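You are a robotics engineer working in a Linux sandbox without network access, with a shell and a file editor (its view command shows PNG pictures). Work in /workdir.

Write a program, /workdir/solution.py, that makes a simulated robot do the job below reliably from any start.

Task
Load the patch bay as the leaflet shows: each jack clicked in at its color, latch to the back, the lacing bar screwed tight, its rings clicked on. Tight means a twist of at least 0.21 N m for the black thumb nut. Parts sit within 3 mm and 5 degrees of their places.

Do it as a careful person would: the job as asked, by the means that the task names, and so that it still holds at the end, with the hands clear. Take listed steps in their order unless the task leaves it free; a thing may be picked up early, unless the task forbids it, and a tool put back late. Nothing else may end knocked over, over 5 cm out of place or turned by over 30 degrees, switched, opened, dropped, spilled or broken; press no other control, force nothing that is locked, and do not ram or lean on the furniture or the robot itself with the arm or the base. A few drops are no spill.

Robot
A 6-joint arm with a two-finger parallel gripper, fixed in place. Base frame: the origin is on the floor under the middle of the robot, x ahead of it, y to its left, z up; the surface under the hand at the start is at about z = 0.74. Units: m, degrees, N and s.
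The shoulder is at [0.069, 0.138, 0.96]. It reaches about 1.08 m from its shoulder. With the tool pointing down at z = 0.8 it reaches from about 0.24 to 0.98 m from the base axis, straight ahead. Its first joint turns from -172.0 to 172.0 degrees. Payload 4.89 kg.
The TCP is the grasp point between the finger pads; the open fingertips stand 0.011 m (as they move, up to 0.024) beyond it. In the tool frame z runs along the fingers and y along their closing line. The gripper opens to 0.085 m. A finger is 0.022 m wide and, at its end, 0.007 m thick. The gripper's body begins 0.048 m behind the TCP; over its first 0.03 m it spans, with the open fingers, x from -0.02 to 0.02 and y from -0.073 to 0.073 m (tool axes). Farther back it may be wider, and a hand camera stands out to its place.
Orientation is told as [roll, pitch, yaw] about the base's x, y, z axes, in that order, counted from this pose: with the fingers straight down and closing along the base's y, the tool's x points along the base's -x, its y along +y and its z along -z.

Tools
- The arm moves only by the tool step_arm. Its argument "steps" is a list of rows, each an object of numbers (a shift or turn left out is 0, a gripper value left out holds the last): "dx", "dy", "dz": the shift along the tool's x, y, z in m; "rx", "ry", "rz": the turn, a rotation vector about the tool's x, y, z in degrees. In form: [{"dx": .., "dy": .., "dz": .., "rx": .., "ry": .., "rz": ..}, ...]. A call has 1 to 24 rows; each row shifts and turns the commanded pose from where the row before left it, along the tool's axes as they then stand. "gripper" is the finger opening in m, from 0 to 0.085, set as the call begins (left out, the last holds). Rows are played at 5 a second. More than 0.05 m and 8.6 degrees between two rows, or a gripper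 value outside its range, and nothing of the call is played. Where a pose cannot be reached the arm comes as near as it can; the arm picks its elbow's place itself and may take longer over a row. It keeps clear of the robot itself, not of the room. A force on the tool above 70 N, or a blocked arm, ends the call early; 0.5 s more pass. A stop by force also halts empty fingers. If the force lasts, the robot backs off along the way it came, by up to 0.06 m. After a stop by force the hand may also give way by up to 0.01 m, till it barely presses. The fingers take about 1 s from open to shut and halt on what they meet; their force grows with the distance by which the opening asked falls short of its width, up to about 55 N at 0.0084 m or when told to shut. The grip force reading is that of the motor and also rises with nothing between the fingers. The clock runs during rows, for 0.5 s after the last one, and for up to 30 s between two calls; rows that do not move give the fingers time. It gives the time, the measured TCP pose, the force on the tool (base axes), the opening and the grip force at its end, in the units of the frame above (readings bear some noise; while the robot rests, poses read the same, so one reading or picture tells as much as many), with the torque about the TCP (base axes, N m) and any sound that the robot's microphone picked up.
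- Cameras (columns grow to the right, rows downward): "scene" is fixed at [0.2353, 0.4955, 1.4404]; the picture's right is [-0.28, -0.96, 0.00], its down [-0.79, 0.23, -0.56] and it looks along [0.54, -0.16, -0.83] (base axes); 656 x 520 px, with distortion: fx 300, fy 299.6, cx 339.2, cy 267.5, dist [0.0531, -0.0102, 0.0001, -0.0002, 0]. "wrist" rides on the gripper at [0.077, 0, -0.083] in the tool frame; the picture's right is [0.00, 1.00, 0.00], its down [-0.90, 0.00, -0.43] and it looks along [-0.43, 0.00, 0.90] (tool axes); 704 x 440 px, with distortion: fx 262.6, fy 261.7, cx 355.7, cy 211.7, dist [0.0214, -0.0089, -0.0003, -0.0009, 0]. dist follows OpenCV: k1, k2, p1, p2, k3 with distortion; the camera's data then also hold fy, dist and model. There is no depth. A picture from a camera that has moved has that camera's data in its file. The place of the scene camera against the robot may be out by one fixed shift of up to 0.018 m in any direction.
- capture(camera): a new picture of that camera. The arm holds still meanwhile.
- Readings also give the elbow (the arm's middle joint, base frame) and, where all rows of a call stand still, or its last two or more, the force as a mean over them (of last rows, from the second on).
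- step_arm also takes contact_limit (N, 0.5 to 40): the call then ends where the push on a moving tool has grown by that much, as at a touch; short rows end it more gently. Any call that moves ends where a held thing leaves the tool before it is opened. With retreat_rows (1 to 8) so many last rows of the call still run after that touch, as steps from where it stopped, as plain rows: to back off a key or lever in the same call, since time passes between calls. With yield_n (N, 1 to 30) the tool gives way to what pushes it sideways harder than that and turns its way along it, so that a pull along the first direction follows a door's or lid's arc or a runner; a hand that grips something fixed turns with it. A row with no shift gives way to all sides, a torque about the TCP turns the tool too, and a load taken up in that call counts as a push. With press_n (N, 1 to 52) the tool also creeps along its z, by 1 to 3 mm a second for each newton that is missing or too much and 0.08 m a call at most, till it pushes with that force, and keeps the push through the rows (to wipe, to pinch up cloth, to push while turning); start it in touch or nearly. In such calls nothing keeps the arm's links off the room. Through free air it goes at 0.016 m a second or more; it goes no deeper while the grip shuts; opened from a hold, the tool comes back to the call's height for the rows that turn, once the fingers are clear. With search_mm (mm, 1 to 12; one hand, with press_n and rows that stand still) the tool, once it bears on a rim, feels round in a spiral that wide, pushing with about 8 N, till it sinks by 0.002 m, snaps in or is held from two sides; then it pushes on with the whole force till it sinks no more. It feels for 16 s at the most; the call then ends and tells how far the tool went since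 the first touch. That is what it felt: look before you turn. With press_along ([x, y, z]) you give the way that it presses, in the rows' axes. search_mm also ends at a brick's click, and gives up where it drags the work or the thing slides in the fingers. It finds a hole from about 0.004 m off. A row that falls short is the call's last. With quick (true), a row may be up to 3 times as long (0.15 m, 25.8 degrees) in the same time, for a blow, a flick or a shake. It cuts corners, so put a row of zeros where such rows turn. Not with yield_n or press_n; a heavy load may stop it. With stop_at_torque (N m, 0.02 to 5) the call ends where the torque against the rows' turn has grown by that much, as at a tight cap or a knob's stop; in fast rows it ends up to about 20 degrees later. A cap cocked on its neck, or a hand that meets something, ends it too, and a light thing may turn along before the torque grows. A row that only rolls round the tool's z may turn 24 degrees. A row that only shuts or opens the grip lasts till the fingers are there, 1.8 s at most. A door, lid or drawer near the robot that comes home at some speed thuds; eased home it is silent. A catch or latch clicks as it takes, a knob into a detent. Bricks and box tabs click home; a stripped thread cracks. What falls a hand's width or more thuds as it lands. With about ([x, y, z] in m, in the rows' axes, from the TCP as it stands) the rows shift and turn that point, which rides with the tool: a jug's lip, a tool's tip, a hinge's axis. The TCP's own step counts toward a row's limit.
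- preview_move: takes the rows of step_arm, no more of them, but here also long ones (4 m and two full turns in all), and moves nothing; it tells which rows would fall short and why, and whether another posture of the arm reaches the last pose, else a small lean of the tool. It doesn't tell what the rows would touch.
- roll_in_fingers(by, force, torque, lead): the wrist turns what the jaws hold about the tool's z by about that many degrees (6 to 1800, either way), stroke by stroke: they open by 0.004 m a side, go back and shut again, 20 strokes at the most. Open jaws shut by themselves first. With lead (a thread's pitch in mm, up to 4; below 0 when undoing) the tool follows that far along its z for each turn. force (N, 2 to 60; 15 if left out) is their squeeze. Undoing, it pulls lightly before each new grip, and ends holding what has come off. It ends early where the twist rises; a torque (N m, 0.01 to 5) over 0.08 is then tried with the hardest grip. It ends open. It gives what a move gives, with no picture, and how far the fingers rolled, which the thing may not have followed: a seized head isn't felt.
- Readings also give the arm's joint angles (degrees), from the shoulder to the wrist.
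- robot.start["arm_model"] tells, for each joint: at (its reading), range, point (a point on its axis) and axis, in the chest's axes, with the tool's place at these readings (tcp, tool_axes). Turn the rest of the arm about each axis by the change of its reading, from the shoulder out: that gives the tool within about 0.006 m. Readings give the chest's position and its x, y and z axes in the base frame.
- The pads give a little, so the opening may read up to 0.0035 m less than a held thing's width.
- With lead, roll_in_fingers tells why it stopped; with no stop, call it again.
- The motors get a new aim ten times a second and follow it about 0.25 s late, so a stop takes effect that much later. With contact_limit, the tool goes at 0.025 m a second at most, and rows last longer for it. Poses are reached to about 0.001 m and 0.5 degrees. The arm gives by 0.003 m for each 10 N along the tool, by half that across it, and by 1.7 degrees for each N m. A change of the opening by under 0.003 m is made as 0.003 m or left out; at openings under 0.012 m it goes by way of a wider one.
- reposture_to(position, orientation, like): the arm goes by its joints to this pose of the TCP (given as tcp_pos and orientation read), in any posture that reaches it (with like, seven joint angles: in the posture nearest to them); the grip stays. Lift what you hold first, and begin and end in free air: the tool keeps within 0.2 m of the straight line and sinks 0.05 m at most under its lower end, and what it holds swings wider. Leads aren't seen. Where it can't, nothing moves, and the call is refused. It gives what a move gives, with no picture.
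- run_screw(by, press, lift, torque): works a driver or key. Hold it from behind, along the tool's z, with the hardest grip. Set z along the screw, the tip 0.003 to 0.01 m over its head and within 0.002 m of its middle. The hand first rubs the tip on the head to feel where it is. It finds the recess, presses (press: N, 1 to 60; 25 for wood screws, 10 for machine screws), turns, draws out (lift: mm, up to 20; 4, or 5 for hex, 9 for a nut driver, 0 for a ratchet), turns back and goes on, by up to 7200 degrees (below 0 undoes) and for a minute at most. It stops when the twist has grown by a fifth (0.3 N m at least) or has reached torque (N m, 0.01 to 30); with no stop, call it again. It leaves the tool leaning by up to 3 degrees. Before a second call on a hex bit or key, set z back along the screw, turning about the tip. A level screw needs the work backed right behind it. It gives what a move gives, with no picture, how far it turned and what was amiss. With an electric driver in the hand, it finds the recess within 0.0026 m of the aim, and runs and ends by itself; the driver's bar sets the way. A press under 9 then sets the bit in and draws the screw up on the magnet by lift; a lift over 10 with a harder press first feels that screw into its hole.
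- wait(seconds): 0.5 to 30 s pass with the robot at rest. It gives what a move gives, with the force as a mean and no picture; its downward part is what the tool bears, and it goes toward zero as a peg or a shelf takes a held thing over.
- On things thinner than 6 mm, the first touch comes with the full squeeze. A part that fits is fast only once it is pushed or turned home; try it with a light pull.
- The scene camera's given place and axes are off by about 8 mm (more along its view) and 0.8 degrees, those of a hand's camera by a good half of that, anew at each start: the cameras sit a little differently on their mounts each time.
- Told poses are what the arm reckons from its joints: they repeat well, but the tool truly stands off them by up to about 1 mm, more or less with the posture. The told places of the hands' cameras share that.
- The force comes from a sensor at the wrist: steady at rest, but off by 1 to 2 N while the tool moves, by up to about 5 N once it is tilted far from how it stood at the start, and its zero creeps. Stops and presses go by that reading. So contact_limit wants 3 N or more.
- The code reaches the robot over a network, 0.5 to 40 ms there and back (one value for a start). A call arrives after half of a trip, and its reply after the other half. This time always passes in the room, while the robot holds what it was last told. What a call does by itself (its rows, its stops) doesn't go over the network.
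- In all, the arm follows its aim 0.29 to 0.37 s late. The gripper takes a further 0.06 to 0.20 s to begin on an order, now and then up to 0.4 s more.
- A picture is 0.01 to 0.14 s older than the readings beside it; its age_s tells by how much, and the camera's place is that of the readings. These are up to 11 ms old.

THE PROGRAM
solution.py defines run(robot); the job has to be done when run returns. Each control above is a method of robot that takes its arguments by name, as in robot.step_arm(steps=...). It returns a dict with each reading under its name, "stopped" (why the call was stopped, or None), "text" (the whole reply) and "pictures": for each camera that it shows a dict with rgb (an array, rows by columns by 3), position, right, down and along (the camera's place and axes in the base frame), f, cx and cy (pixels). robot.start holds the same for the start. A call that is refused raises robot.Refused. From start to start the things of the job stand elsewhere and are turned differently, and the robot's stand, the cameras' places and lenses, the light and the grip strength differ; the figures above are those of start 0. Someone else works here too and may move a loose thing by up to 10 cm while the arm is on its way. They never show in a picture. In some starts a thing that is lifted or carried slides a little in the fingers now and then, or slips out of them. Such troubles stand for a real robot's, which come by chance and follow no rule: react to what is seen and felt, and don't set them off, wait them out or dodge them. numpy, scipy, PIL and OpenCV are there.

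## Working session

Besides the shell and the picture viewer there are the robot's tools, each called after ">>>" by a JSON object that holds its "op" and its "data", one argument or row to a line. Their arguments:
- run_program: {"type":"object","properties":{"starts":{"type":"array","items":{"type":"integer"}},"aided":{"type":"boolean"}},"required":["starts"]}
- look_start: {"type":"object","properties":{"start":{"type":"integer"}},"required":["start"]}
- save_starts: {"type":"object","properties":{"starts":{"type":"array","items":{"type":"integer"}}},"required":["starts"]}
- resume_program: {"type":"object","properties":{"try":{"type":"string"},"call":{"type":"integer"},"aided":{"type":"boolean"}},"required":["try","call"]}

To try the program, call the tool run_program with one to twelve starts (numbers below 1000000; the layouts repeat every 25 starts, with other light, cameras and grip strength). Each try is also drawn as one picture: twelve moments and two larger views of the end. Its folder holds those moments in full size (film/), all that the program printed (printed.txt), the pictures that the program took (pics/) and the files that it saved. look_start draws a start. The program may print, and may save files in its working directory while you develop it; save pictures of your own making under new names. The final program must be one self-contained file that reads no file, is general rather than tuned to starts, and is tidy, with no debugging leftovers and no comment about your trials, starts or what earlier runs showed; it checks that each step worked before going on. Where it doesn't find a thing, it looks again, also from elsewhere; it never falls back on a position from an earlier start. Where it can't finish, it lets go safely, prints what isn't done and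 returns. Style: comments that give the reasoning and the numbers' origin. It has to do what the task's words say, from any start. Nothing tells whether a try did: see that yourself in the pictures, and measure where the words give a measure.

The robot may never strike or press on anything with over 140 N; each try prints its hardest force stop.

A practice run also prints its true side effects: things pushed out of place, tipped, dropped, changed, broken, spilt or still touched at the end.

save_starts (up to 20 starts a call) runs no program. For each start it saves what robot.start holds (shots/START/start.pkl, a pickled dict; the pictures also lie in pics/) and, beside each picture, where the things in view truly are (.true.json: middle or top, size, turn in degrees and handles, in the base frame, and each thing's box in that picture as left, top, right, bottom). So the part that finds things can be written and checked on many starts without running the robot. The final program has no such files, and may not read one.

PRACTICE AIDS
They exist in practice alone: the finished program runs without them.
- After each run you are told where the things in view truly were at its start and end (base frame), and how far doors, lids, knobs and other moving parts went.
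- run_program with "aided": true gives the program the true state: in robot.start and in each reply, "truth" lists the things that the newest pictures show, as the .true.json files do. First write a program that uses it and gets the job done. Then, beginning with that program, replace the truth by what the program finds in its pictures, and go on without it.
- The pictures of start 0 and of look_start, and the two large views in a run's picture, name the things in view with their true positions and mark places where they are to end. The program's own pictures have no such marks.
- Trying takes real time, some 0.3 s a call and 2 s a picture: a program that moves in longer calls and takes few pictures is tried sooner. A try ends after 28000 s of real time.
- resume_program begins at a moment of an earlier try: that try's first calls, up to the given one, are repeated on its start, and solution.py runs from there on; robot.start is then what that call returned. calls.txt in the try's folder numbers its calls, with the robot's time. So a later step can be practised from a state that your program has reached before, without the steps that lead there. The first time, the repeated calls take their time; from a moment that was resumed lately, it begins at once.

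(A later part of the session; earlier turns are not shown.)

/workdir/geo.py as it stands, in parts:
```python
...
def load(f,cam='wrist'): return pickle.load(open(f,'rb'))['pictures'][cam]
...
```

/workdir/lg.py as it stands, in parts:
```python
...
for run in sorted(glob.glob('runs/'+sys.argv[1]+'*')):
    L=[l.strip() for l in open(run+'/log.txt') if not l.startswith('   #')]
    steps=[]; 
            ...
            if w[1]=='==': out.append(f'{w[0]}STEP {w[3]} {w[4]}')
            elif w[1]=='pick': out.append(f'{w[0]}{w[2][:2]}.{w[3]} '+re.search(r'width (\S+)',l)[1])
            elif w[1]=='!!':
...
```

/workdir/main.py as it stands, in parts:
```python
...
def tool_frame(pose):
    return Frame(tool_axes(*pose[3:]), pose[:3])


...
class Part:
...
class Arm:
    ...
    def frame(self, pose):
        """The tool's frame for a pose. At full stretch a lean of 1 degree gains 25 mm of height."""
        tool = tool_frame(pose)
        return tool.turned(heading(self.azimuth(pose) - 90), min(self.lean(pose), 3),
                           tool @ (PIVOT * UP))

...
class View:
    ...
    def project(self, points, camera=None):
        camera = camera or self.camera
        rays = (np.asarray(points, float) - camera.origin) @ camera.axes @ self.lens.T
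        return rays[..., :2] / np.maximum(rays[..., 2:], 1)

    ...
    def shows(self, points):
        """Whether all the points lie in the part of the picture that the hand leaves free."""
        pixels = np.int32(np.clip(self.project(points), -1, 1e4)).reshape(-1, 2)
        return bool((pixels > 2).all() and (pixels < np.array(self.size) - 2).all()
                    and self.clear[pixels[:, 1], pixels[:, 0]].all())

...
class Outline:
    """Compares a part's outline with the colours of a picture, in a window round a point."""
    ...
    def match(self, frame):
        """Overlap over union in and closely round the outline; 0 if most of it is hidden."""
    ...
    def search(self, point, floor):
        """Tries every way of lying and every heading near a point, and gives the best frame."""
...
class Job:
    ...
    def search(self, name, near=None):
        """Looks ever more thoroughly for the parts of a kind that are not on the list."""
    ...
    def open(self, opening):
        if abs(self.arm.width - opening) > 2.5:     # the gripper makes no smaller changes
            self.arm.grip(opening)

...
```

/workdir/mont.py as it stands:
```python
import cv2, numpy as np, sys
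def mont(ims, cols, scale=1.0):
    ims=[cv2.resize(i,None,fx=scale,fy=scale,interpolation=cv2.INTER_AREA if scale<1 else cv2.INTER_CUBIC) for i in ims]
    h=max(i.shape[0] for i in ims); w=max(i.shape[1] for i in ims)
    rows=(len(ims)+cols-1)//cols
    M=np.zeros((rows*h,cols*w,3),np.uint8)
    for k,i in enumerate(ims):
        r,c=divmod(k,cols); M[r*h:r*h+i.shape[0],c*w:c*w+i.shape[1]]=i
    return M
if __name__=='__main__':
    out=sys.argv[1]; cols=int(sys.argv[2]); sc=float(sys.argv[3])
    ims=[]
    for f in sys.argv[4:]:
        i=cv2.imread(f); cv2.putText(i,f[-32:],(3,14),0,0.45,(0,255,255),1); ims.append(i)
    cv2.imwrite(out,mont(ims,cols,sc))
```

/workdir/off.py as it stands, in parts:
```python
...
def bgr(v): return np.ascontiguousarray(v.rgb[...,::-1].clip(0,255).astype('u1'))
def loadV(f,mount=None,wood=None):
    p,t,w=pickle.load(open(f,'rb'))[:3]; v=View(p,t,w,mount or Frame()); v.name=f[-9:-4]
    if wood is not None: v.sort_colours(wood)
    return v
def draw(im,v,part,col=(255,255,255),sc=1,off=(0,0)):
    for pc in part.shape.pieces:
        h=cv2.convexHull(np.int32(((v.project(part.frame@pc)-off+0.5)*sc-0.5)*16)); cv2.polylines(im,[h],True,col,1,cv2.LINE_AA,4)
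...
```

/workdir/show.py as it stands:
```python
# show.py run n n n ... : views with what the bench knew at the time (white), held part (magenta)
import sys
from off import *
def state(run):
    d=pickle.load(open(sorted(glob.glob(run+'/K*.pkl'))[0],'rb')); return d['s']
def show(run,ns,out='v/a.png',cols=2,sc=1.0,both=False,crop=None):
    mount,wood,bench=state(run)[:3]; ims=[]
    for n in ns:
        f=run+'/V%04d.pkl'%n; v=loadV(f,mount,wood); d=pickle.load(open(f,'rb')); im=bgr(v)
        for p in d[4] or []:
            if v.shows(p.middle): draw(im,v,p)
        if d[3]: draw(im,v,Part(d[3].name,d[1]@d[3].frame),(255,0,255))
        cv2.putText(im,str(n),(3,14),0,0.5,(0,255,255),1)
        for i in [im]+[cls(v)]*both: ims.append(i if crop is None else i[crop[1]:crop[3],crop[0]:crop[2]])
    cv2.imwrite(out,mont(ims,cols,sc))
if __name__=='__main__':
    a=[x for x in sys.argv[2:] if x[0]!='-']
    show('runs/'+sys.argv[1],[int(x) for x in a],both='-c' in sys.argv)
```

>>> {"op": "run_program", "data": {
  "starts": [32,33,34,35,38,39,41]
}}

```text
start 32: the program ran to its end; ended at 799 s after 401 calls; force stops 0; side effects: pp jack6 is still touched; picture: runs/031_start32/film.png
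truly, at the start (base frame, m): lacing bar middle [0.403, 0.786, 0.748], turned 137.0 degrees; bar spacer middle [0.074, 0.752, 0.761], turned 85.0 degrees; bar spacer middle [0.648, 0.428, 0.761], turned 38.0 degrees; blue network jack middle [0.192, 0.568, 0.748], turned 143.0 degrees; blue network jack middle [0.092, 0.808, 0.748], turned -20.0 degrees; yellow network jack middle [0.042, 0.64, 0.748], turned 2.0 degrees; blue network jack middle [0.233, 0.616, 0.748], turned -118.0 degrees; cream coax coupler middle [0.424, 0.388, 0.748], turned 138.0 degrees; red network jack middle [0.251, 0.418, 0.748], turned -66.0 degrees; green network jack middle [0.295, 0.534, 0.748], turned 13.0 degrees; yellow network jack middle [0.157, 0.628, 0.748], turned -62.0 degrees; cream coax coupler middle [0.113, 0.911, 0.748], turned -17.0 degrees; red network jack middle [0.391, 0.287, 0.748], turned 102.0 degrees; green network jack middle [0.229, 0.508, 0.748], turned -80.0 degrees; black thumb nut middle [0.579, 0.468, 0.749], turned -167.0 degrees; cable ring middle [0.1, 0.977, 0.752], turned 136.0 degrees
truly, at the end (base frame, m): lacing bar middle [0.403, 0.786, 0.748], turned 137.0 degrees; bar spacer middle [0.074, 0.752, 0.761], turned 85.0 degrees; bar spacer middle [0.648, 0.428, 0.761], turned 38.0 degrees; blue network jack middle [0.273, 0.712, 0.788], turned -45.0 degrees; yellow network jack middle [0.358, 0.627, 0.788], turned -45.0 degrees; cream coax coupler middle [0.29, 0.695, 0.79], turned -46.0 degrees; red network jack middle [0.212, 0.583, 0.757], turned -54.0 degrees; green network jack middle [0.295, 0.534, 0.748], turned 13.0 degrees; blue network jack middle [0.341, 0.644, 0.788], turned -45.0 degrees; yellow network jack middle [0.256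, 0.729, 0.788], turned -45.0 degrees; cream coax coupler middle [0.375, 0.61, 0.79], turned -44.0 degrees; red network jack middle [0.391, 0.287, 0.748], turned 102.0 degrees; green network jack middle [0.229, 0.508, 0.748], turned -80.0 degrees; black thumb nut middle [0.579, 0.468, 0.749], turned -167.0 degrees; cable ring middle [0.515, 0.53, 0.752], turned -63.0 degrees; cable ring middle [0.022, 0.812, 0.763], turned -49.0 degrees
ne 1774, in install
    self.persist(title, method, name, goal, entry)
    ~~~~~~~~~~~~^^^^^^^^^^^^^^^^^^^^^^^^^^^^^^^^^^
  File "/workdir/main.py", line 1755, in persist
    raise Missing("it failed eight times")
main.Missing: it failed eight times

start 33: the program ran to its end; ended at 1963 s after 887 calls; force stops 0; side effects: pp ring1 is still touched; picture: runs/031_start33/film.png
truly, at the start (base frame, m): lacing bar middle [0.875, 0.319, 0.748], turned -88.0 degrees; bar spacer middle [0.9, 0.63, 0.761], turned -165.0 degrees; bar spacer middle [0.641, 0.366, 0.761], turned 76.0 degrees; blue network jack middle [0.598, 0.375, 0.748], turned -71.0 degrees; blue network jack middle [0.535, 0.572, 0.748], turned -31.0 degrees; yellow network jack middle [0.536, 0.47, 0.748], turned 15.0 degrees; blue network jack middle [0.65, 0.432, 0.748], turned 155.0 degrees; cream coax coupler middle [0.509, 0.345, 0.748], turned -14.0 degrees; red network jack middle [0.527, 0.233, 0.748], turned -164.0 degrees; green network jack middle [0.595, 0.291, 0.748], turned 128.0 degrees; blue network jack middle [0.55, 0.765, 0.748], turned 13.0 degrees; yellow network jack middle [0.635, 0.51, 0.748], turned -92.0 degrees; cream coax coupler middle [0.595, 0.187, 0.748], turned -12.0 degrees; red network jack middle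 [0.652, 0.077, 0.748], turned 36.0 degrees; green network jack middle [0.661, 0.299, 0.748], turned -114.0 degrees; black thumb nut middle [0.858, 0.645, 0.749], turned -92.0 degrees
truly, at the end (base frame, m): lacing bar middle [0.763, 0.35, 0.822], turned -90.0 degrees; bar spacer middle [0.762, 0.518, 0.793], turned 39.0 degrees; blue network jack middle [0.747, 0.41, 0.788], turned -91.0 degrees; blue network jack middle [0.747, 0.482, 0.788], turned -90.0 degrees; yellow network jack middle [0.747, 0.29, 0.788], turned -90.0 degrees; blue network jack middle [0.747, 0.458, 0.788], turned -90.0 degrees; cream coax coupler middle [0.747, 0.266, 0.79], turned -90.0 degrees; red network jack middle [0.747, 0.242, 0.788], turned -91.0 degrees; green network jack middle [0.747, 0.218, 0.788], turned -90.0 degrees; blue network jack middle [0.747, 0.314, 0.788], turned -90.0 degrees; yellow network jack middle [0.747, 0.434, 0.788], turned -90.0 degrees; cream coax coupler middle [0.747, 0.386, 0.79], turned -90.0 degrees; red network jack middle [0.747, 0.362, 0.788], turned -90.0 degrees; green network jack middle [0.747, 0.338, 0.788], turned -90.0 degrees; cable ring middle [0.705, 0.618, 0.75], turned 127.0 degrees; cable ring middle [0.733, 0.639, 0.8], turned 127.0 degrees
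ne 1774, in install
    self.persist(title, method, name, goal, entry)
    ~~~~~~~~~~~~^^^^^^^^^^^^^^^^^^^^^^^^^^^^^^^^^^
  File "/workdir/main.py", line 1755, in persist
    raise Missing("it failed eight times")
main.Missing: it failed eight times

start 34: the program ran to its end; ended at 1797 s after 956 calls; force stops 0; side effects: none; picture: runs/031_start34/film.png
truly, at the start (base frame, m): lacing bar middle [0.363, 0.702, 0.748], turned -39.0 degrees; bar spacer middle [0.009, 0.855, 0.761], turned -29.0 degrees; bar spacer middle [0.393, 0.377, 0.761], turned -71.0 degrees; blue network jack middle [0.289, 0.413, 0.748], turned 137.0 degrees; blue network jack middle [0.112, 0.676, 0.748], turned 121.0 degrees; yellow network jack middle [-0.014, 0.613, 0.748], turned 109.0 degrees; blue network jack middle [0.165, 0.524, 0.748], turned -104.0 degrees; cream coax coupler middle [0.537, 0.348, 0.748], turned 34.0 degrees; red network jack middle [0.14, 0.459, 0.748], turned -147.0 degrees; green network jack middle [0.246, 0.556, 0.748], turned -29.0 degrees; blue network jack middle [0.022, 0.668, 0.748], turned 152.0 degrees; yellow network jack middle [0.052, 0.618, 0.757], turned -48.0 degrees; cream coax coupler middle [0.08, 0.566, 0.748], turned -68.0 degrees; red network jack middle [0.37, 0.312, 0.748], turned 34.0 degrees; green network jack middle [0.288, 0.492, 0.748], turned -10.0 degrees; black thumb nut middle [-0.042, 0.807, 0.749], turned -145.0 degrees
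truly, at the end (base frame, m): lacing bar middle [0.291, 0.646, 0.822], turned -45.0 degrees; bar spacer middle [0.409, 0.526, 0.793], turned -14.0 degrees; bar spacer middle [0.173, 0.764, 0.793], turned -55.0 degrees; blue network jack middle [0.306, 0.609, 0.788], turned -45.0 degrees; blue network jack middle [0.204, 0.71, 0.788], turned -46.0 degrees; yellow network jack middle [0.323, 0.592, 0.788], turned -46.0 degrees; blue network jack middle [0.187, 0.727, 0.788], turned -45.0 degrees; cream coax coupler middle [0.34, 0.575, 0.79], turned -45.0 degrees; red network jack middle [0.357, 0.558, 0.788], turned -45.0 degrees; green network jack middle [0.289, 0.626, 0.788], turned -45.0 degrees; blue network jack middle [0.238, 0.677, 0.788], turned -45.0 degrees; yellow network jack middle [0.221, 0.694, 0.788], turned -45.0 degrees; cream coax coupler middle [0.255, 0.66, 0.79], turned -45.0 degrees; red network jack middle [0.272, 0.643, 0.788], turned -45.0 degrees; green network jack middle [0.374, 0.541, 0.788], turned -45.0 degrees; black thumb nut middle [-0.042, 0.807, 0.749], turned -145.0 degrees
ne 1774, in install
    self.persist(title, method, name, goal, entry)
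    ~~~~~~~~~~~~^^^^^^^^^^^^^^^^^^^^^^^^^^^^^^^^^^
  File "/workdir/main.py", line 1755, in persist
    raise Missing("it failed eight times")
main.Missing: it failed eight times

start 35: the program ran to its end; ended at 2107 s after 994 calls; force stops 0; side effects: pp nut0 on the floor; picture: runs/031_start35/film.png
truly, at the start (base frame, m): lacing bar middle [0.891, 0.299, 0.748], turned -96.0 degrees; bar spacer middle [0.699, 0.361, 0.761], turned -79.0 degrees; bar spacer middle [0.567, 0.009, 0.761], turned 24.0 degrees; blue network jack middle [0.584, 0.171, 0.748], turned -10.0 degrees; blue network jack middle [0.676, 0.627, 0.748], turned 159.0 degrees; yellow network jack middle [0.584, 0.497, 0.757], turned -119.0 degrees; blue network jack middle [0.699, 0.451, 0.748], turned 74.0 degrees; cream coax coupler middle [0.949, 0.202, 0.748], turned -97.0 degrees; red network jack middle [0.605, 0.063, 0.748], turned 120.0 degrees; green network jack middle [0.68, 0.302, 0.748], turned -41.0 degrees; blue network jack middle [0.591, 0.631, 0.748], turned -160.0 degrees; yellow network jack middle [0.666, 0.532, 0.748], turned 76.0 degrees; cream coax coupler middle [0.899, 0.553, 0.748], turned -7.0 degrees; red network jack middle [0.655, 0.028, 0.748], turned -66.0 degrees; green network jack middle [0.601, 0.235, 0.748], turned 152.0 degrees; black thumb nut middle [0.629, 0.435, 0.749], turned -13.0 degrees
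truly, at the end (base frame, m): lacing bar middle [0.812, 0.35, 0.822], turned -90.0 degrees; bar spacer middle [0.812, 0.181, 0.793], turned 23.0 degrees; blue network jack middle [0.797, 0.314, 0.788], turned -90.0 degrees; blue network jack middle [0.797, 0.41, 0.788], turned -90.0 degrees; yellow network jack middle [0.797, 0.29, 0.788], turned -90.0 degrees; blue network jack middle [0.797, 0.482, 0.788], turned -90.0 degrees; cream coax coupler middle [0.797, 0.386, 0.79], turned -90.0 degrees; red network jack middle [0.797, 0.242, 0.788], turned -90.0 degrees; green network jack middle [0.797, 0.338, 0.788], turned -90.0 degrees; blue network jack middle [0.797, 0.458, 0.788], turned -89.0 degrees; yellow network jack middle [0.797, 0.434, 0.788], turned -90.0 degrees; cream coax coupler middle [0.797, 0.266, 0.79], turned -90.0 degrees; red network jack middle [0.797, 0.362, 0.788], turned -89.0 degrees; green network jack middle [0.797, 0.218, 0.788], turned -90.0 degrees; cable ring middle [0.818, 0.646, 0.752], turned 31.0 degrees; cable ring middle [0.817, -0.001, 0.752], turned 16.0 degrees
n.py", line 1622, in fetch
    part, grasp = self.choose(name, goal)
                  ~~~~~~~~~~~^^^^^^^^^^^^
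  File "/workdir/main.py", line 1605, in choose
    raise Missing("no such part shows anywhere")
main.Missing: no such part shows anywhere

start 38: the program ran to its end; ended at 1719 s after 834 calls; force stops 0; side effects: pp nut1 is still touched; picture: runs/031_start38/film.png
truly, at the start (base frame, m): lacing bar middle [0.407, 0.723, 0.748], turned -39.0 degrees; bar spacer middle [0.229, 0.916, 0.761], turned 109.0 degrees; bar spacer middle [0.629, 0.435, 0.761], turned 19.0 degrees; blue network jack middle [0.226, 0.474, 0.748], turned -47.0 degrees; blue network jack middle [0.11, 0.586, 0.748], turned -159.0 degrees; yellow network jack middle [0.125, 0.67, 0.748], turned 137.0 degrees; blue network jack middle [0.293, 0.541, 0.748], turned 93.0 degrees; cream coax coupler middle [0.567, 0.424, 0.748], turned 49.0 degrees; red network jack middle [0.441, 0.385, 0.748], turned 14.0 degrees; green network jack middle [0.344, 0.496, 0.748], turned 124.0 degrees; blue network jack middle [0.026, 0.77, 0.748], turned -170.0 degrees; yellow network jack middle [0.113, 0.741, 0.748], turned 29.0 degrees; cream coax coupler middle [0.008, 0.662, 0.748], turned 28.0 degrees; red network jack middle [0.528, 0.303, 0.748], turned 8.0 degrees; green network jack middle [0.406, 0.42, 0.748], turned -126.0 degrees; black thumb nut middle [0.193, 0.643, 0.749], turned 66.0 degrees
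truly, at the end (base frame, m): lacing bar middle [0.362, 0.645, 0.822], turned -45.0 degrees; bar spacer middle [0.481, 0.526, 0.793], turned 98.0 degrees; blue network jack middle [0.309, 0.676, 0.788], turned -45.0 degrees; blue network jack middle [0.275, 0.71, 0.788], turned -45.0 degrees; yellow network jack middle [0.292, 0.693, 0.788], turned -45.0 degrees; blue network jack middle [0.258, 0.727, 0.788], turned -45.0 degrees; cream coax coupler middle [0.326, 0.66, 0.79], turned -45.0 degrees; red network jack middle [0.343, 0.643, 0.788], turned -45.0 degrees; green network jack middle [0.36, 0.626, 0.788], turned -46.0 degrees; blue network jack middle [0.377, 0.609, 0.788], turned -45.0 degrees; yellow network jack middle [0.394, 0.592, 0.788], turned -45.0 degrees; cream coax coupler middle [0.411, 0.575, 0.79], turned -45.0 degrees; red network jack middle [0.428, 0.558, 0.788], turned -45.0 degrees; green network jack middle [0.445, 0.541, 0.788], turned -45.0 degrees; black thumb nut middle [0.243, 0.764, 0.835], turned -64.0 degrees; black thumb nut middle [0.483, 0.527, 0.852], turned -38.0 degrees
ne 1774, in install
    self.persist(title, method, name, goal, entry)
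    ~~~~~~~~~~~~^^^^^^^^^^^^^^^^^^^^^^^^^^^^^^^^^^
  File "/workdir/main.py", line 1755, in persist
    raise Missing("it failed eight times")
main.Missing: it failed eight times

start 39: the program ran to its end; ended at 1658 s after 818 calls; force stops 0; side effects: pp nut1 on the floor; picture: runs/031_start39/film.png
truly, at the start (base frame, m): lacing bar middle [0.414, 0.783, 0.748], turned 128.0 degrees; bar spacer middle [0.27, 0.595, 0.761], turned 123.0 degrees; bar spacer middle [0.439, 0.415, 0.761], turned -21.0 degrees; blue network jack middle [0.281, 0.401, 0.748], turned -179.0 degrees; blue network jack middle [0.105, 0.751, 0.748], turned 141.0 degrees; yellow network jack middle [0.199, 0.605, 0.748], turned -69.0 degrees; blue network jack middle [0.138, 0.664, 0.757], turned -27.0 degrees; cream coax coupler middle [0.547, 0.613, 0.748], turned -100.0 degrees; red network jack middle [0.382, 0.374, 0.748], turned -50.0 degrees; green network jack middle [0.367, 0.446, 0.748], turned -169.0 degrees; blue network jack middle [0.104, 0.575, 0.748], turned 80.0 degrees; yellow network jack middle [0.205, 0.681, 0.748], turned 107.0 degrees; cream coax coupler middle [0.254, 0.497, 0.748], turned 108.0 degrees; red network jack middle [0.542, 0.33, 0.748], turned -5.0 degrees; green network jack middle [0.533, 0.447, 0.748], turned 143.0 degrees; black thumb nut middle [0.224, 0.934, 0.749], turned -120.0 degrees
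truly, at the end (base frame, m): lacing bar middle [0.362, 0.645, 0.822], turned 135.0 degrees; blue network jack middle [0.377, 0.609, 0.788], turned -45.0 degrees; blue network jack middle [0.275, 0.71, 0.788], turned -45.0 degrees; yellow network jack middle [0.292, 0.694, 0.788], turned -45.0 degrees; blue network jack middle [0.258, 0.727, 0.788], turned -45.0 degrees; cream coax coupler middle [0.326, 0.66, 0.79], turned -45.0 degrees; red network jack middle [0.343, 0.643, 0.788], turned -45.0 degrees; green network jack middle [0.36, 0.626, 0.788], turned -45.0 degrees; blue network jack middle [0.309, 0.677, 0.788], turned -45.0 degrees; yellow network jack middle [0.394, 0.592, 0.788], turned -45.0 degrees; cream coax coupler middle [0.411, 0.575, 0.79], turned -45.0 degrees; red network jack middle [0.427, 0.558, 0.788], turned -45.0 degrees; green network jack middle [0.444, 0.541, 0.788], turned -45.0 degrees; black thumb nut middle [0.243, 0.764, 0.835], turned -107.0 degrees; black thumb nut middle [-0.84, -0.043, 0.009], turned -147.0 degrees; cable ring middle [0.193, 0.829, 0.752], turned -156.0 degrees
n.py", line 1622, in fetch
    part, grasp = self.choose(name, goal)
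                  ~~~~~~~~~~~^^^^^^^^^^^^
  File "/workdir/main.py", line 1605, in choose
    raise Missing("no such part shows anywhere")
main.Missing: no such part shows anywhere

start 41: the program ran to its end; ended at 1649 s after 782 calls; force stops 0; side effects: pp nut1 is still touched; picture: runs/031_start41/film.png
truly, at the start (base frame, m): lacing bar middle [0.765, 0.341, 0.748], turned -80.0 degrees; bar spacer middle [0.511, 0.475, 0.761], turned -55.0 degrees; bar spacer middle [0.576, 0.257, 0.761], turned 175.0 degrees; blue network jack middle [0.473, 0.287, 0.748], turned 69.0 degrees; blue network jack middle [0.581, 0.682, 0.748], turned 101.0 degrees; yellow network jack middle [0.507, 0.623, 0.748], turned 85.0 degrees; blue network jack middle [0.462, 0.478, 0.748], turned 8.0 degrees; cream coax coupler middle [0.432, 0.163, 0.748], turned 49.0 degrees; red network jack middle [0.562, 0.08, 0.748], turned -63.0 degrees; green network jack middle [0.511, 0.228, 0.748], turned -5.0 degrees; blue network jack middle [0.446, 0.602, 0.748], turned -116.0 degrees; yellow network jack middle [0.582, 0.647, 0.748], turned -61.0 degrees; cream coax coupler middle [0.554, 0.34, 0.748], turned -75.0 degrees; red network jack middle [0.446, 0.085, 0.748], turned -16.0 degrees; green network jack middle [0.544, 0.142, 0.757], turned -60.0 degrees; black thumb nut middle [0.497, 0.768, 0.749], turned -23.0 degrees
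truly, at the end (base frame, m): lacing bar middle [0.662, 0.349, 0.822], turned -90.0 degrees; bar spacer middle [0.662, 0.181, 0.793], turned -56.0 degrees; blue network jack middle [0.647, 0.482, 0.788], turned -90.0 degrees; blue network jack middle [0.647, 0.41, 0.788], turned -90.0 degrees; yellow network jack middle [0.647, 0.434, 0.788], turned -90.0 degrees; blue network jack middle [0.647, 0.458, 0.788], turned -90.0 degrees; cream coax coupler middle [0.647, 0.266, 0.79], turned -90.0 degrees; red network jack middle [0.647, 0.362, 0.788], turned -90.0 degrees; green network jack middle [0.647, 0.338, 0.788], turned -90.0 degrees; blue network jack middle [0.647, 0.314, 0.788], turned -90.0 degrees; yellow network jack middle [0.647, 0.29, 0.788], turned -90.0 degrees; cream coax coupler middle [0.647, 0.386, 0.79], turned -90.0 degrees; red network jack middle [0.647, 0.242, 0.788], turned -90.0 degrees; green network jack middle [0.647, 0.218, 0.788], turned -90.0 degrees; black thumb nut middle [0.662, 0.518, 0.835], turned -97.0 degrees; black thumb nut middle [0.658, 0.181, 0.851], turned 143.0 degrees
ne 1774, in install
    self.persist(title, method, name, goal, entry)
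    ~~~~~~~~~~~~^^^^^^^^^^^^^^^^^^^^^^^^^^^^^^^^^^
  File "/workdir/main.py", line 1755, in persist
    raise Missing("it failed eight times")
main.Missing: it failed eight times
```

```bash
cd /workdir; python lg.py 031 900
```

```text
## 031_start32 steps 9 main.Missing: it failed eight times
   [44]STEP 0 blue [50]bl.shift 0.0 !!the grip is 0.0 mm wide, not 22.7 [64]bl.stand 22.7 [73]bl.fit 22.7
   [148]STEP 3 blue [154]bl.stand 22.7 [164]bl.fit 22.7 !!DROP [173]S0 [178]bl.stand 23.2 [189]bl.stand 22.7 [198]bl.fit 22.7
   [230]STEP 5 yellow [236]ye.stand 22.7 [245]ye.fit 22.7 [248]FD[-11 -81 100 ] [255]S0 [260]ye.stand 23.2 [269]ye.fit 22.7
   [339]STEP 8 red [345]re.stand 22.7 [354]re.fit 23.2 [357]FD[-8 27 92 ] !!something is in the way of putting a part do !!something is in the way of putting a part do !!something is in the way of putting a part do !!something is in the way of putting a part do !!something is in the way of putting a part do !!something is in the way of putting a part do !!something is in the way of putting a part do main.Missing: it failed eight times
## 031_start33 steps 18 main.Missing: it failed eight times
   [124]STEP 3 blue [130]bl.stand 22.8 [140]bl.fit 22.8 [143]FD[-56 -71 100 ] [150]S0 [155]bl.stand 22.8 [164]bl.fit 22.8
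   [196]STEP 5 yellow [202]ye.stand 22.8 [211]ye.fit 22.8 [214]FD[70 11 94 ] [233]S0 [238]ye.stand 23.2 [247]ye.fit 22.8
   [303]STEP 8 red [309]re.stand 22.8 [318]re.fit 22.8 [322]FD[-4 19 93 ] [329]S0 [335]re.shift 32.9 [346]re.stand 24.8 [356]re.fit 22.8
   [420]STEP 11 green [426]gr.stand 22.8 [435]gr.fit 22.8 [439]FD[141 10 94 ] [446]S0 [451]gr.fit 22.8
   [504]STEP 15 nut [510]nu.fit 26.0 [512]FD[-121 -14 139 ] [519]S0 [525]nu.stand 26.9 [535]nu.stand 26.0 [544]nu.fit 26.0 [546]FD[-144 18 139 ] [572]S0 [578]nu.stand 26.0 [587]nu.fit 27.6
   [633]STEP 16 nut [639]nu.shift 27.1 [648]nu.fit 27.1 [650]FD[ 73 -32 120 ] [657]S0 [663]nu.fit 27.6 [665]FD[137 -50 107 ] [673]S0 [679]nu.fit 28.1
   [726]STEP 17 ring [732]ri.stand 34.0 [743]ri.fit 23.7 [745]FD[-30 -59 133 ] [752]S0 [759]ri.fit 16.8 !!the grip is 16.8 mm wide, not 24.0 [767]S-2 [771]S0 [775]S-1 [780]S0 [784]S-1 !!the part could not be brought into the right [796]S-1 [803]S-1 [809]S-1 [814]S-2 [818]S-2 !!the part could not be brought into the right [824]S-1 [830]S-2 [835]S-1 [839]S-1 !!the part could not be brought into the right [853]S-2 [860]S-2 [864]S-1 [872]ri.shift 0 !!the fingers met something on their way [879]ri.shift 0 !!the fingers met something on their way [886]ri.shift 0 !!the fingers met something on their way main.Missing: it failed eight times
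## 031_start34 steps 16 main.Missing: it failed eight times
   [123]STEP 3 blue [129]bl.stand 23.2 [138]bl.fit 22.8 [142]FD[ 41 29 100 ] [155]loc [0.93, 0.91] [10.8 26.7 49.6] [ 0.32 0.95 -0.03] [155]S0 [158]bl.shift 22.8 [168]bl.stand 22.8 [178]bl.fit 22.8
   [205]STEP 5 yellow [211]ye.stand 23.2 [220]ye.fit 22.8 [224]FD[ 17 -42 100 ] [231]S0 [236]ye.stand 23.2 [245]ye.fit 22.8
   [300]STEP 8 red [306]re.stand 22.8 [315]re.fit 22.8 [318]FD[ -6 -90 100 ] [325]S0 [330]re.shift 22.8 [339]re.stand 22.8 [348]re.fit 22.8
   [424]STEP 11 green [430]gr.stand 22.8 [439]gr.fit 22.8 [442]FD[ 74 -46 120 ] [449]S0 [455]gr.stand 16.8 [465]gr.fit 22.8
   [511]STEP 15 nut [517]nu.fit 27.6 [520]FD[-52 56 134 ] !!the move ended early (it fell short) [574]S0 [601]S0 [628]S0 [655]S0 !!the part could not be brought into the right !!the move ended early (it fell short) [709]S0 [736]S0 [763]S0 [790]S0 !!the part could not be brought into the right !!the move ended early (it fell short) [844]S0 [871]S0 [898]S0 [925]S0 !!the part could not be brought into the right !!the move ended early (it fell short) main.Missing: it failed eight times
## 031_start35 steps 17 main.Missing: no such part shows anywhere
   [134]STEP 3 blue [140]bl.stand 22.8 [149]bl.fit 22.8 [152]FD[ 99 -40 100 ] [159]S0 [164]bl.shift 23.7 [173]bl.stand 23.1 [182]bl.fit 22.8
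   [215]STEP 5 yellow [221]ye.fit 22.8 [224]FD[ 78 -13 99 ] [231]S0 [237]ye.stand 23.1 [247]ye.fit 22.8
   [324]STEP 8 red [330]re.stand 23.1 [339]re.fit 22.8 [342]FD[ 98 -49 100 ] [349]S0 [354]re.stand 26.1 [364]re.stand 23.1 [373]re.stand 22.8 [382]re.fit 22.8
   [457]STEP 11 green [463]gr.stand 22.8 [472]gr.fit 22.8 [475]FD[147 -15 99 ] [482]S0 [488]gr.stand 16.8 [498]gr.fit 22.8
   [542]STEP 15 nut [548]nu.fit 27.3 [550]FD[-146 17 139 ] [627]S1 [633]nu.fit 27.9 [635]FD[-124 1 138 ] [650]loc [0.92, 0.92] [-124.5 -2. 20. ] [0.1 0.07 0.99] [718]S1 !!there is no room to take the part [726]loc [0.92, 0.91] [-124.4 -1.8 20.1] [0.08 0.12 0.99] [794]S1 !!there is no room to take the part [802]loc [0.92, 0.92] [-124.3 -1.2 19.9] [-0.03 0.06 1. ] [870]S1 [875]nu.shift 27.3 [885]nu.fit 27.9
   [931]STEP 16 nut [994]S1 main.Missing: no such part shows anywhere
## 031_start38 steps 17 main.Missing: it failed eight times
   [113]STEP 3 blue [120]bl.stand 22.8 [129]bl.fit 22.8 [132]FD[-31 -40 100 ] [213]S1 [215]S0 [221]bl.shift 32.7 [231]bl.stand 22.8 [240]bl.fit 22.8
   [272]STEP 5 yellow [278]ye.stand 22.8 [288]ye.fit 22.8 [291]FD[69 2 96 ] [298]S0 [303]ye.stand 22.8 [312]ye.fit 22.8
   [367]STEP 8 red [374]re.stand 22.8 [383]re.fit 22.8 [386]FD[ 67 -24 100 ] [393]S0 [398]re.stand 22.8 [407]re.fit 22.8
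   [462]STEP 11 green [468]gr.shift 32.7 [478]gr.stand 22.8 [487]gr.fit 22.8 [491]FD[136 9 94 ] [498]S0 [503]gr.stand 22.8 [512]gr.fit 22.8
   [567]STEP 15 nut [573]nu.fit 25.8 [575]FD[-122 -35 122 ] [582]S0 [588]nu.shift 29.6 [598]nu.fit 29.6 !!the grip is 29.6 mm wide, not 25.7 [607]nu.fit 17.5 !!the grip is 17.5 mm wide, not 25.9 [615]nu.shift 25.5 [624]nu.stand 25.8 [633]nu.fit 27.7 [636]FD[-140 -15 132 ] [644]S0 [650]nu.stand 25.8 [659]nu.fit 27.7
   [705]STEP 16 nut [710]nu.fit 25.8 [712]FD[206 18 117 ] [731]S0 [737]nu.shift 17.5 [747]nu.stand 25.8 [756]nu.fit 25.8 [759]FD[173 0 139 ] [767]S0 [773]nu.fit 25.8 !!the nut's thread did not catch [793]nu.fit 30.0 !!the grip is 30.0 mm wide, not 26.0 [801]nu.fit 30.4 !!the grip is 30.4 mm wide, not 25.7 [809]nu.fit 29.6 !!the grip is 29.6 mm wide, not 25.9 [817]nu.fit 29.6 !!the grip is 29.6 mm wide, not 26.0 [826]nu.fit 25.8 !!the nut's thread did not catch main.Missing: it failed eight times
## 031_start39 steps 17 main.Missing: no such part shows anywhere
   [104]STEP 3 blue [110]bl.stand 22.8 [119]bl.fit 22.8 [122]FD[ 47 8 100 ] [129]S0 [134]bl.stand 22.8 [144]bl.fit 22.8
   [175]STEP 5 yellow [180]ye.stand 22.8 [189]ye.fit 22.8 [193]FD[ 64 -30 100 ] [200]S0 [206]ye.shift 23.2 [215]ye.stand 22.8 [224]ye.fit 22.8
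   [290]STEP 8 red [296]re.stand 22.8 [305]re.fit 22.8 [308]FD[ 7 -13 99 ] [315]S0 [321]re.stand 16.8 [331]re.fit 22.8
   [340]STEP 9 red [346]re.stand 0.0 !!the grip is 0.0 mm wide, not 22.7 [356]re.stand 22.8 [365]re.fit 22.8
   [407]STEP 11 green [413]gr.stand 22.8 [423]gr.fit 22.8 [426]FD[260 -20 100 ] [433]S0 [438]gr.shift 22.8 [447]gr.stand 22.8 [456]gr.fit 22.8
   [499]STEP 15 nut [505]nu.fit 26.0 [507]FD[-147 16 139 ] [590]S1 [597]nu.shift 28.0 [607]nu.fit 28.0 [609]FD[-160 -13 128 ] [696]S1 [702]nu.fit 27.6
   [749]STEP 16 nut [818]S1 main.Missing: no such part shows anywhere
## 031_start41 steps 17 main.Missing: it failed eight times
   [133]STEP 3 blue [140]bl.stand 23.1 [150]bl.fit 22.7 [153]FD[-61 -28 100 ] [160]S0 [166]bl.shift 33.3 [176]bl.stand 22.7 [185]bl.fit 22.7
   [218]STEP 5 yellow [225]ye.stand 23.1 [235]ye.fit 22.7 [238]FD[-62 -23 100 ] [245]S0 [250]ye.shift 22.7 [259]ye.stand 22.7 [268]ye.fit 22.7
   [334]STEP 8 red [340]re.stand 22.7 [350]re.fit 22.7 [353]FD[ 16 -76 82 ] [360]S0 [365]re.fit 22.7
   [431]STEP 11 green [437]gr.fit 23.1 [440]FD[206 -62 80 ] [447]S0 [452]gr.shift 22.7 [461]gr.stand 22.7 [470]gr.fit 22.7
   [513]STEP 15 nut [519]nu.fit 28.0 [521]FD[-139 55 139 ] [551]S0 [557]nu.fit 25.9 [559]FD[-37 95 126 ] [566]S0 [573]nu.fit 27.6
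   [621]STEP 16 nut [626]nu.shift 28.0 [635]nu.stand 25.9 [644]nu.fit 25.5 [646]FD[161 57 140 ] [671]S0 [678]nu.shift 25.9 [687]nu.stand 25.9 [696]nu.stand 25.9 [705]nu.fit 25.9 [707]FD[170 70 140 ] [715]S0 [721]nu.fit 25.9 !!the nut's thread did not catch [741]nu.fit 29.7 !!the grip is 29.7 mm wide, not 26.0 [749]nu.fit 30.4 !!the grip is 30.4 mm wide, not 26.0 [757]nu.fit 29.7 !!the grip is 29.7 mm wide, not 26.0 [765]nu.fit 29.7 !!the grip is 29.7 mm wide, not 26.0 [774]nu.fit 26.2 !!the nut's thread did not catch main.Missing: it failed eight times
```

```bash
cd /workdir; cat > t25.py <<'E'
from off import *
from show import state
import re,sys
def picks(run,name,first=0):
    L=open('runs/'+run+'/log.txt').read().split('\n'); Vs=sorted(int(f[-8:-4]) for f in glob.glob('runs/'+run+'/V*.pkl')); out=[]
    for l in L:
        w=l.split()
        if len(w)>3 and w[1]=='pick' and w[2]==name:
            n=int(w[0][1:-1]); v=max(x for x in Vs if x<n)
            if n>=first: out.append((run,v,np.array([float(x) for x in l.split('[')[2].split(']')[0].split()]),w[3]+' '+re.search(r'width (\S+)',l)[1]))
    return out
def tiles(items,name,cols=8,model=True,h=32):
    ims=[]
    for run,n,pose,txt in items:
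        run='runs/'+run; mount,wood,bench=state(run)[:3]; v=loadV(run+'/V%04d.pkl'%n,mount,wood)
        pl=tool_frame(pose)@(0,0,18); pl[2]=bench.floor+9
        c=np.maximum(np.int32(v.project(pl))-h,0); sc=170/(2*h)
        im=cv2.resize(bgr(v)[c[1]:c[1]+2*h,c[0]:c[0]+2*h],(170,170),interpolation=cv2.INTER_CUBIC); im=(255*(im/255)**0.7).astype('u1')
        if model:
            o=Outline(v,name,pl,v.clear); p=Part(name,o.search(pl,bench.floor)); txt+=f' {p.frame.axes[2,2]:.1f} {o.match(p.frame):.2f}'
            if model==2: draw(im,v,p,(0,200,0),sc,c)
        cv2.putText(im,f'{run[-2:]}:{n}',(2,12),0,0.4,(255,0,0),1); cv2.putText(im,txt,(2,165),0,0.42,(255,0,0),1); ims.append(im)
    cv2.imwrite('v/a.png',mont(ims,cols,1))
if __name__=='__main__':
    tiles(sum((picks('031_start%d'%s,'nut') for s in (33,38,41)),[]),'nut')
E
python t25.py && echo ok
```

```text
ok
```

View /workdir/v/a.png

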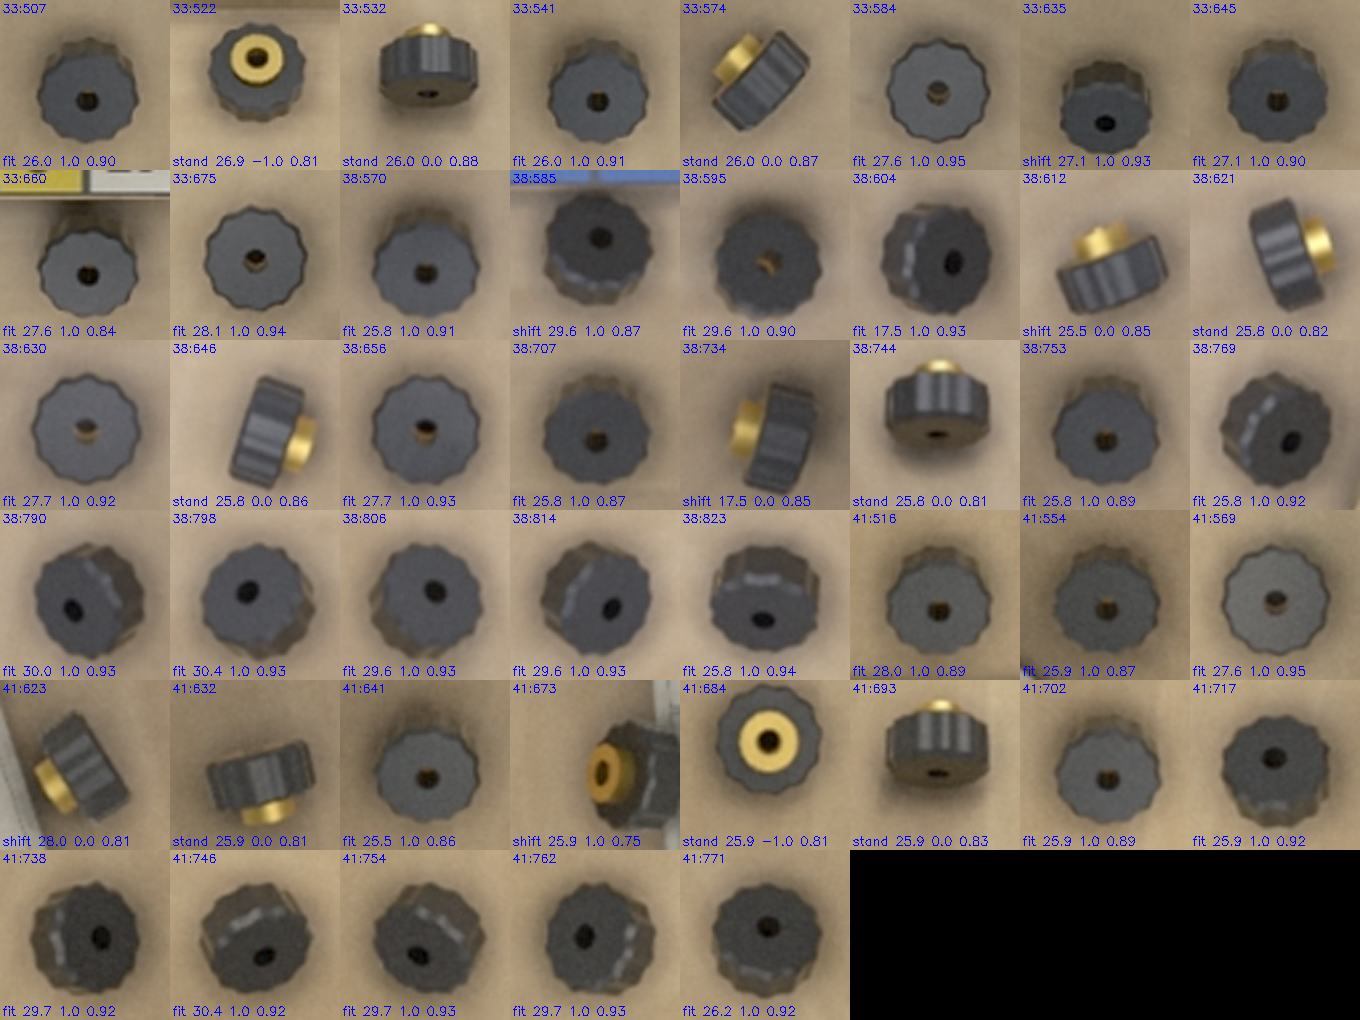

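```bash
cd /workdir; grep -n -B3 -A1 "fell short" runs/031_start34/log.txt | head -12 | cut -c1-250; ls runs/031_start34/V05[2-9]* runs/031_start33/V07[4-9]* runs/031_start38/V01[3-5]* runs/031_start38/V021* | sed 's/runs.031_start..\///g; s/.pkl//g' | tr '\n' ' '; python - <<'E'
from off import *
from show import state
ims=[]
for s,ns in ((34,(526,528,576)),(33,(752,755,767)),(38,(139,141,215))):
  run='runs/031_start%d'%s; mount,wood,bench=state(run)[:3]
  for n in ns:
    f=min(glob.glob(run+'/V*.pkl'),key=lambda f:abs(int(f[-8:-4])-n)); v=loadV(f,mount,wood); d=pickle.load(open(f,'rb')); im=bgr(v)
    for p in d[4]:
        if v.shows(p.middle): draw(im,v,p)
    cv2.putText(im,f[-20:-4],(3,14),0,0.5,(0,255,255),1); ims.append(im[:330,100:600])
cv2.imwrite('v/a.png',mont(ims,3,1))
E
```

```text
594-   #547 step_arm 8 {} t=1146.4 [0.1117, 0.4968, 1.0951] [-0.2, 0.1, 84.1] F=[0.2, -0.9, -0.9] w=0.0348  
595-   #549 step_arm 8 {} t=1148.9 [-0.095, 0.475, 1.096] [0.2, 0.0, 108.1] F=[0.1, -0.5, -1.5] w=0.0348  
596-   #551 step_arm 8 {} t=1150.8 [-0.2387, 0.3976, 1.0956] [0.0, 0.0, 126.9] F=[0.5, -0.4, -0.9] w=0.0348  
597:[551] !! nut 1 of 2: the move ended early (it fell short); trying again
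598-   #552 step_arm 17 {} t=1154.9 [0.2388, 0.6795, 0.9777] [0.1, 4.9, -163.1] F=[-1.1, -0.9, -1.4] w=0.0348  
--
671-   #682 step_arm 8 {} t=1361.1 [0.1117, 0.4973, 1.0952] [-0.3, 0.0, 84.2] F=[0.7, -1.3, -1.2] w=0.0348  
672-   #684 step_arm 8 {} t=1363.6 [-0.0952, 0.4753, 1.095] [0.0, 0.1, 108.0] F=[0.2, -0.5, -1.0] w=0.0348  
673-   #686 step_arm 8 {} t=1365.5 [-0.2403, 0.3966, 1.0947] [0.1, 0.0, 127.1] F=[0.9, -0.3, -1.3] w=0.0348  
674:[686] !! nut 1 of 2: the move ended early (it fell short); trying again
675-   #687 step_arm 15 {} t=1369.2 [0.1916, 0.6121, 0.9793] [0.2, 4.8, -162.8] F=[-0.8, -1.2, -1.2] w=0.0348  
--
V0740 V0752 V0755 V0764 V0767 V0769 V0771 V0773 V0775 V0778 V0780 V0782 V0784 V0786 V0789 V0791 V0794 V0796 V0798 V0527 V0529 V0532 V0534 V0536 V0538 V0540 V0542 V0544 V0546 V0548 V0550 V0553 V0555 V0558 V0560 V0562 V0564 V0566 V0568 V0570 V0572 V0574 V0576 V0578 V0581 V0583 V0585 V0587 V0589 V0591 V0593 V0595 V0597 V0599 V0131 V0139 V0141 V0143 V0145 V0147 V0149 V0151 V0153 V0155 V0157 V0159 V0211 V0213 V0215 V0218 
```

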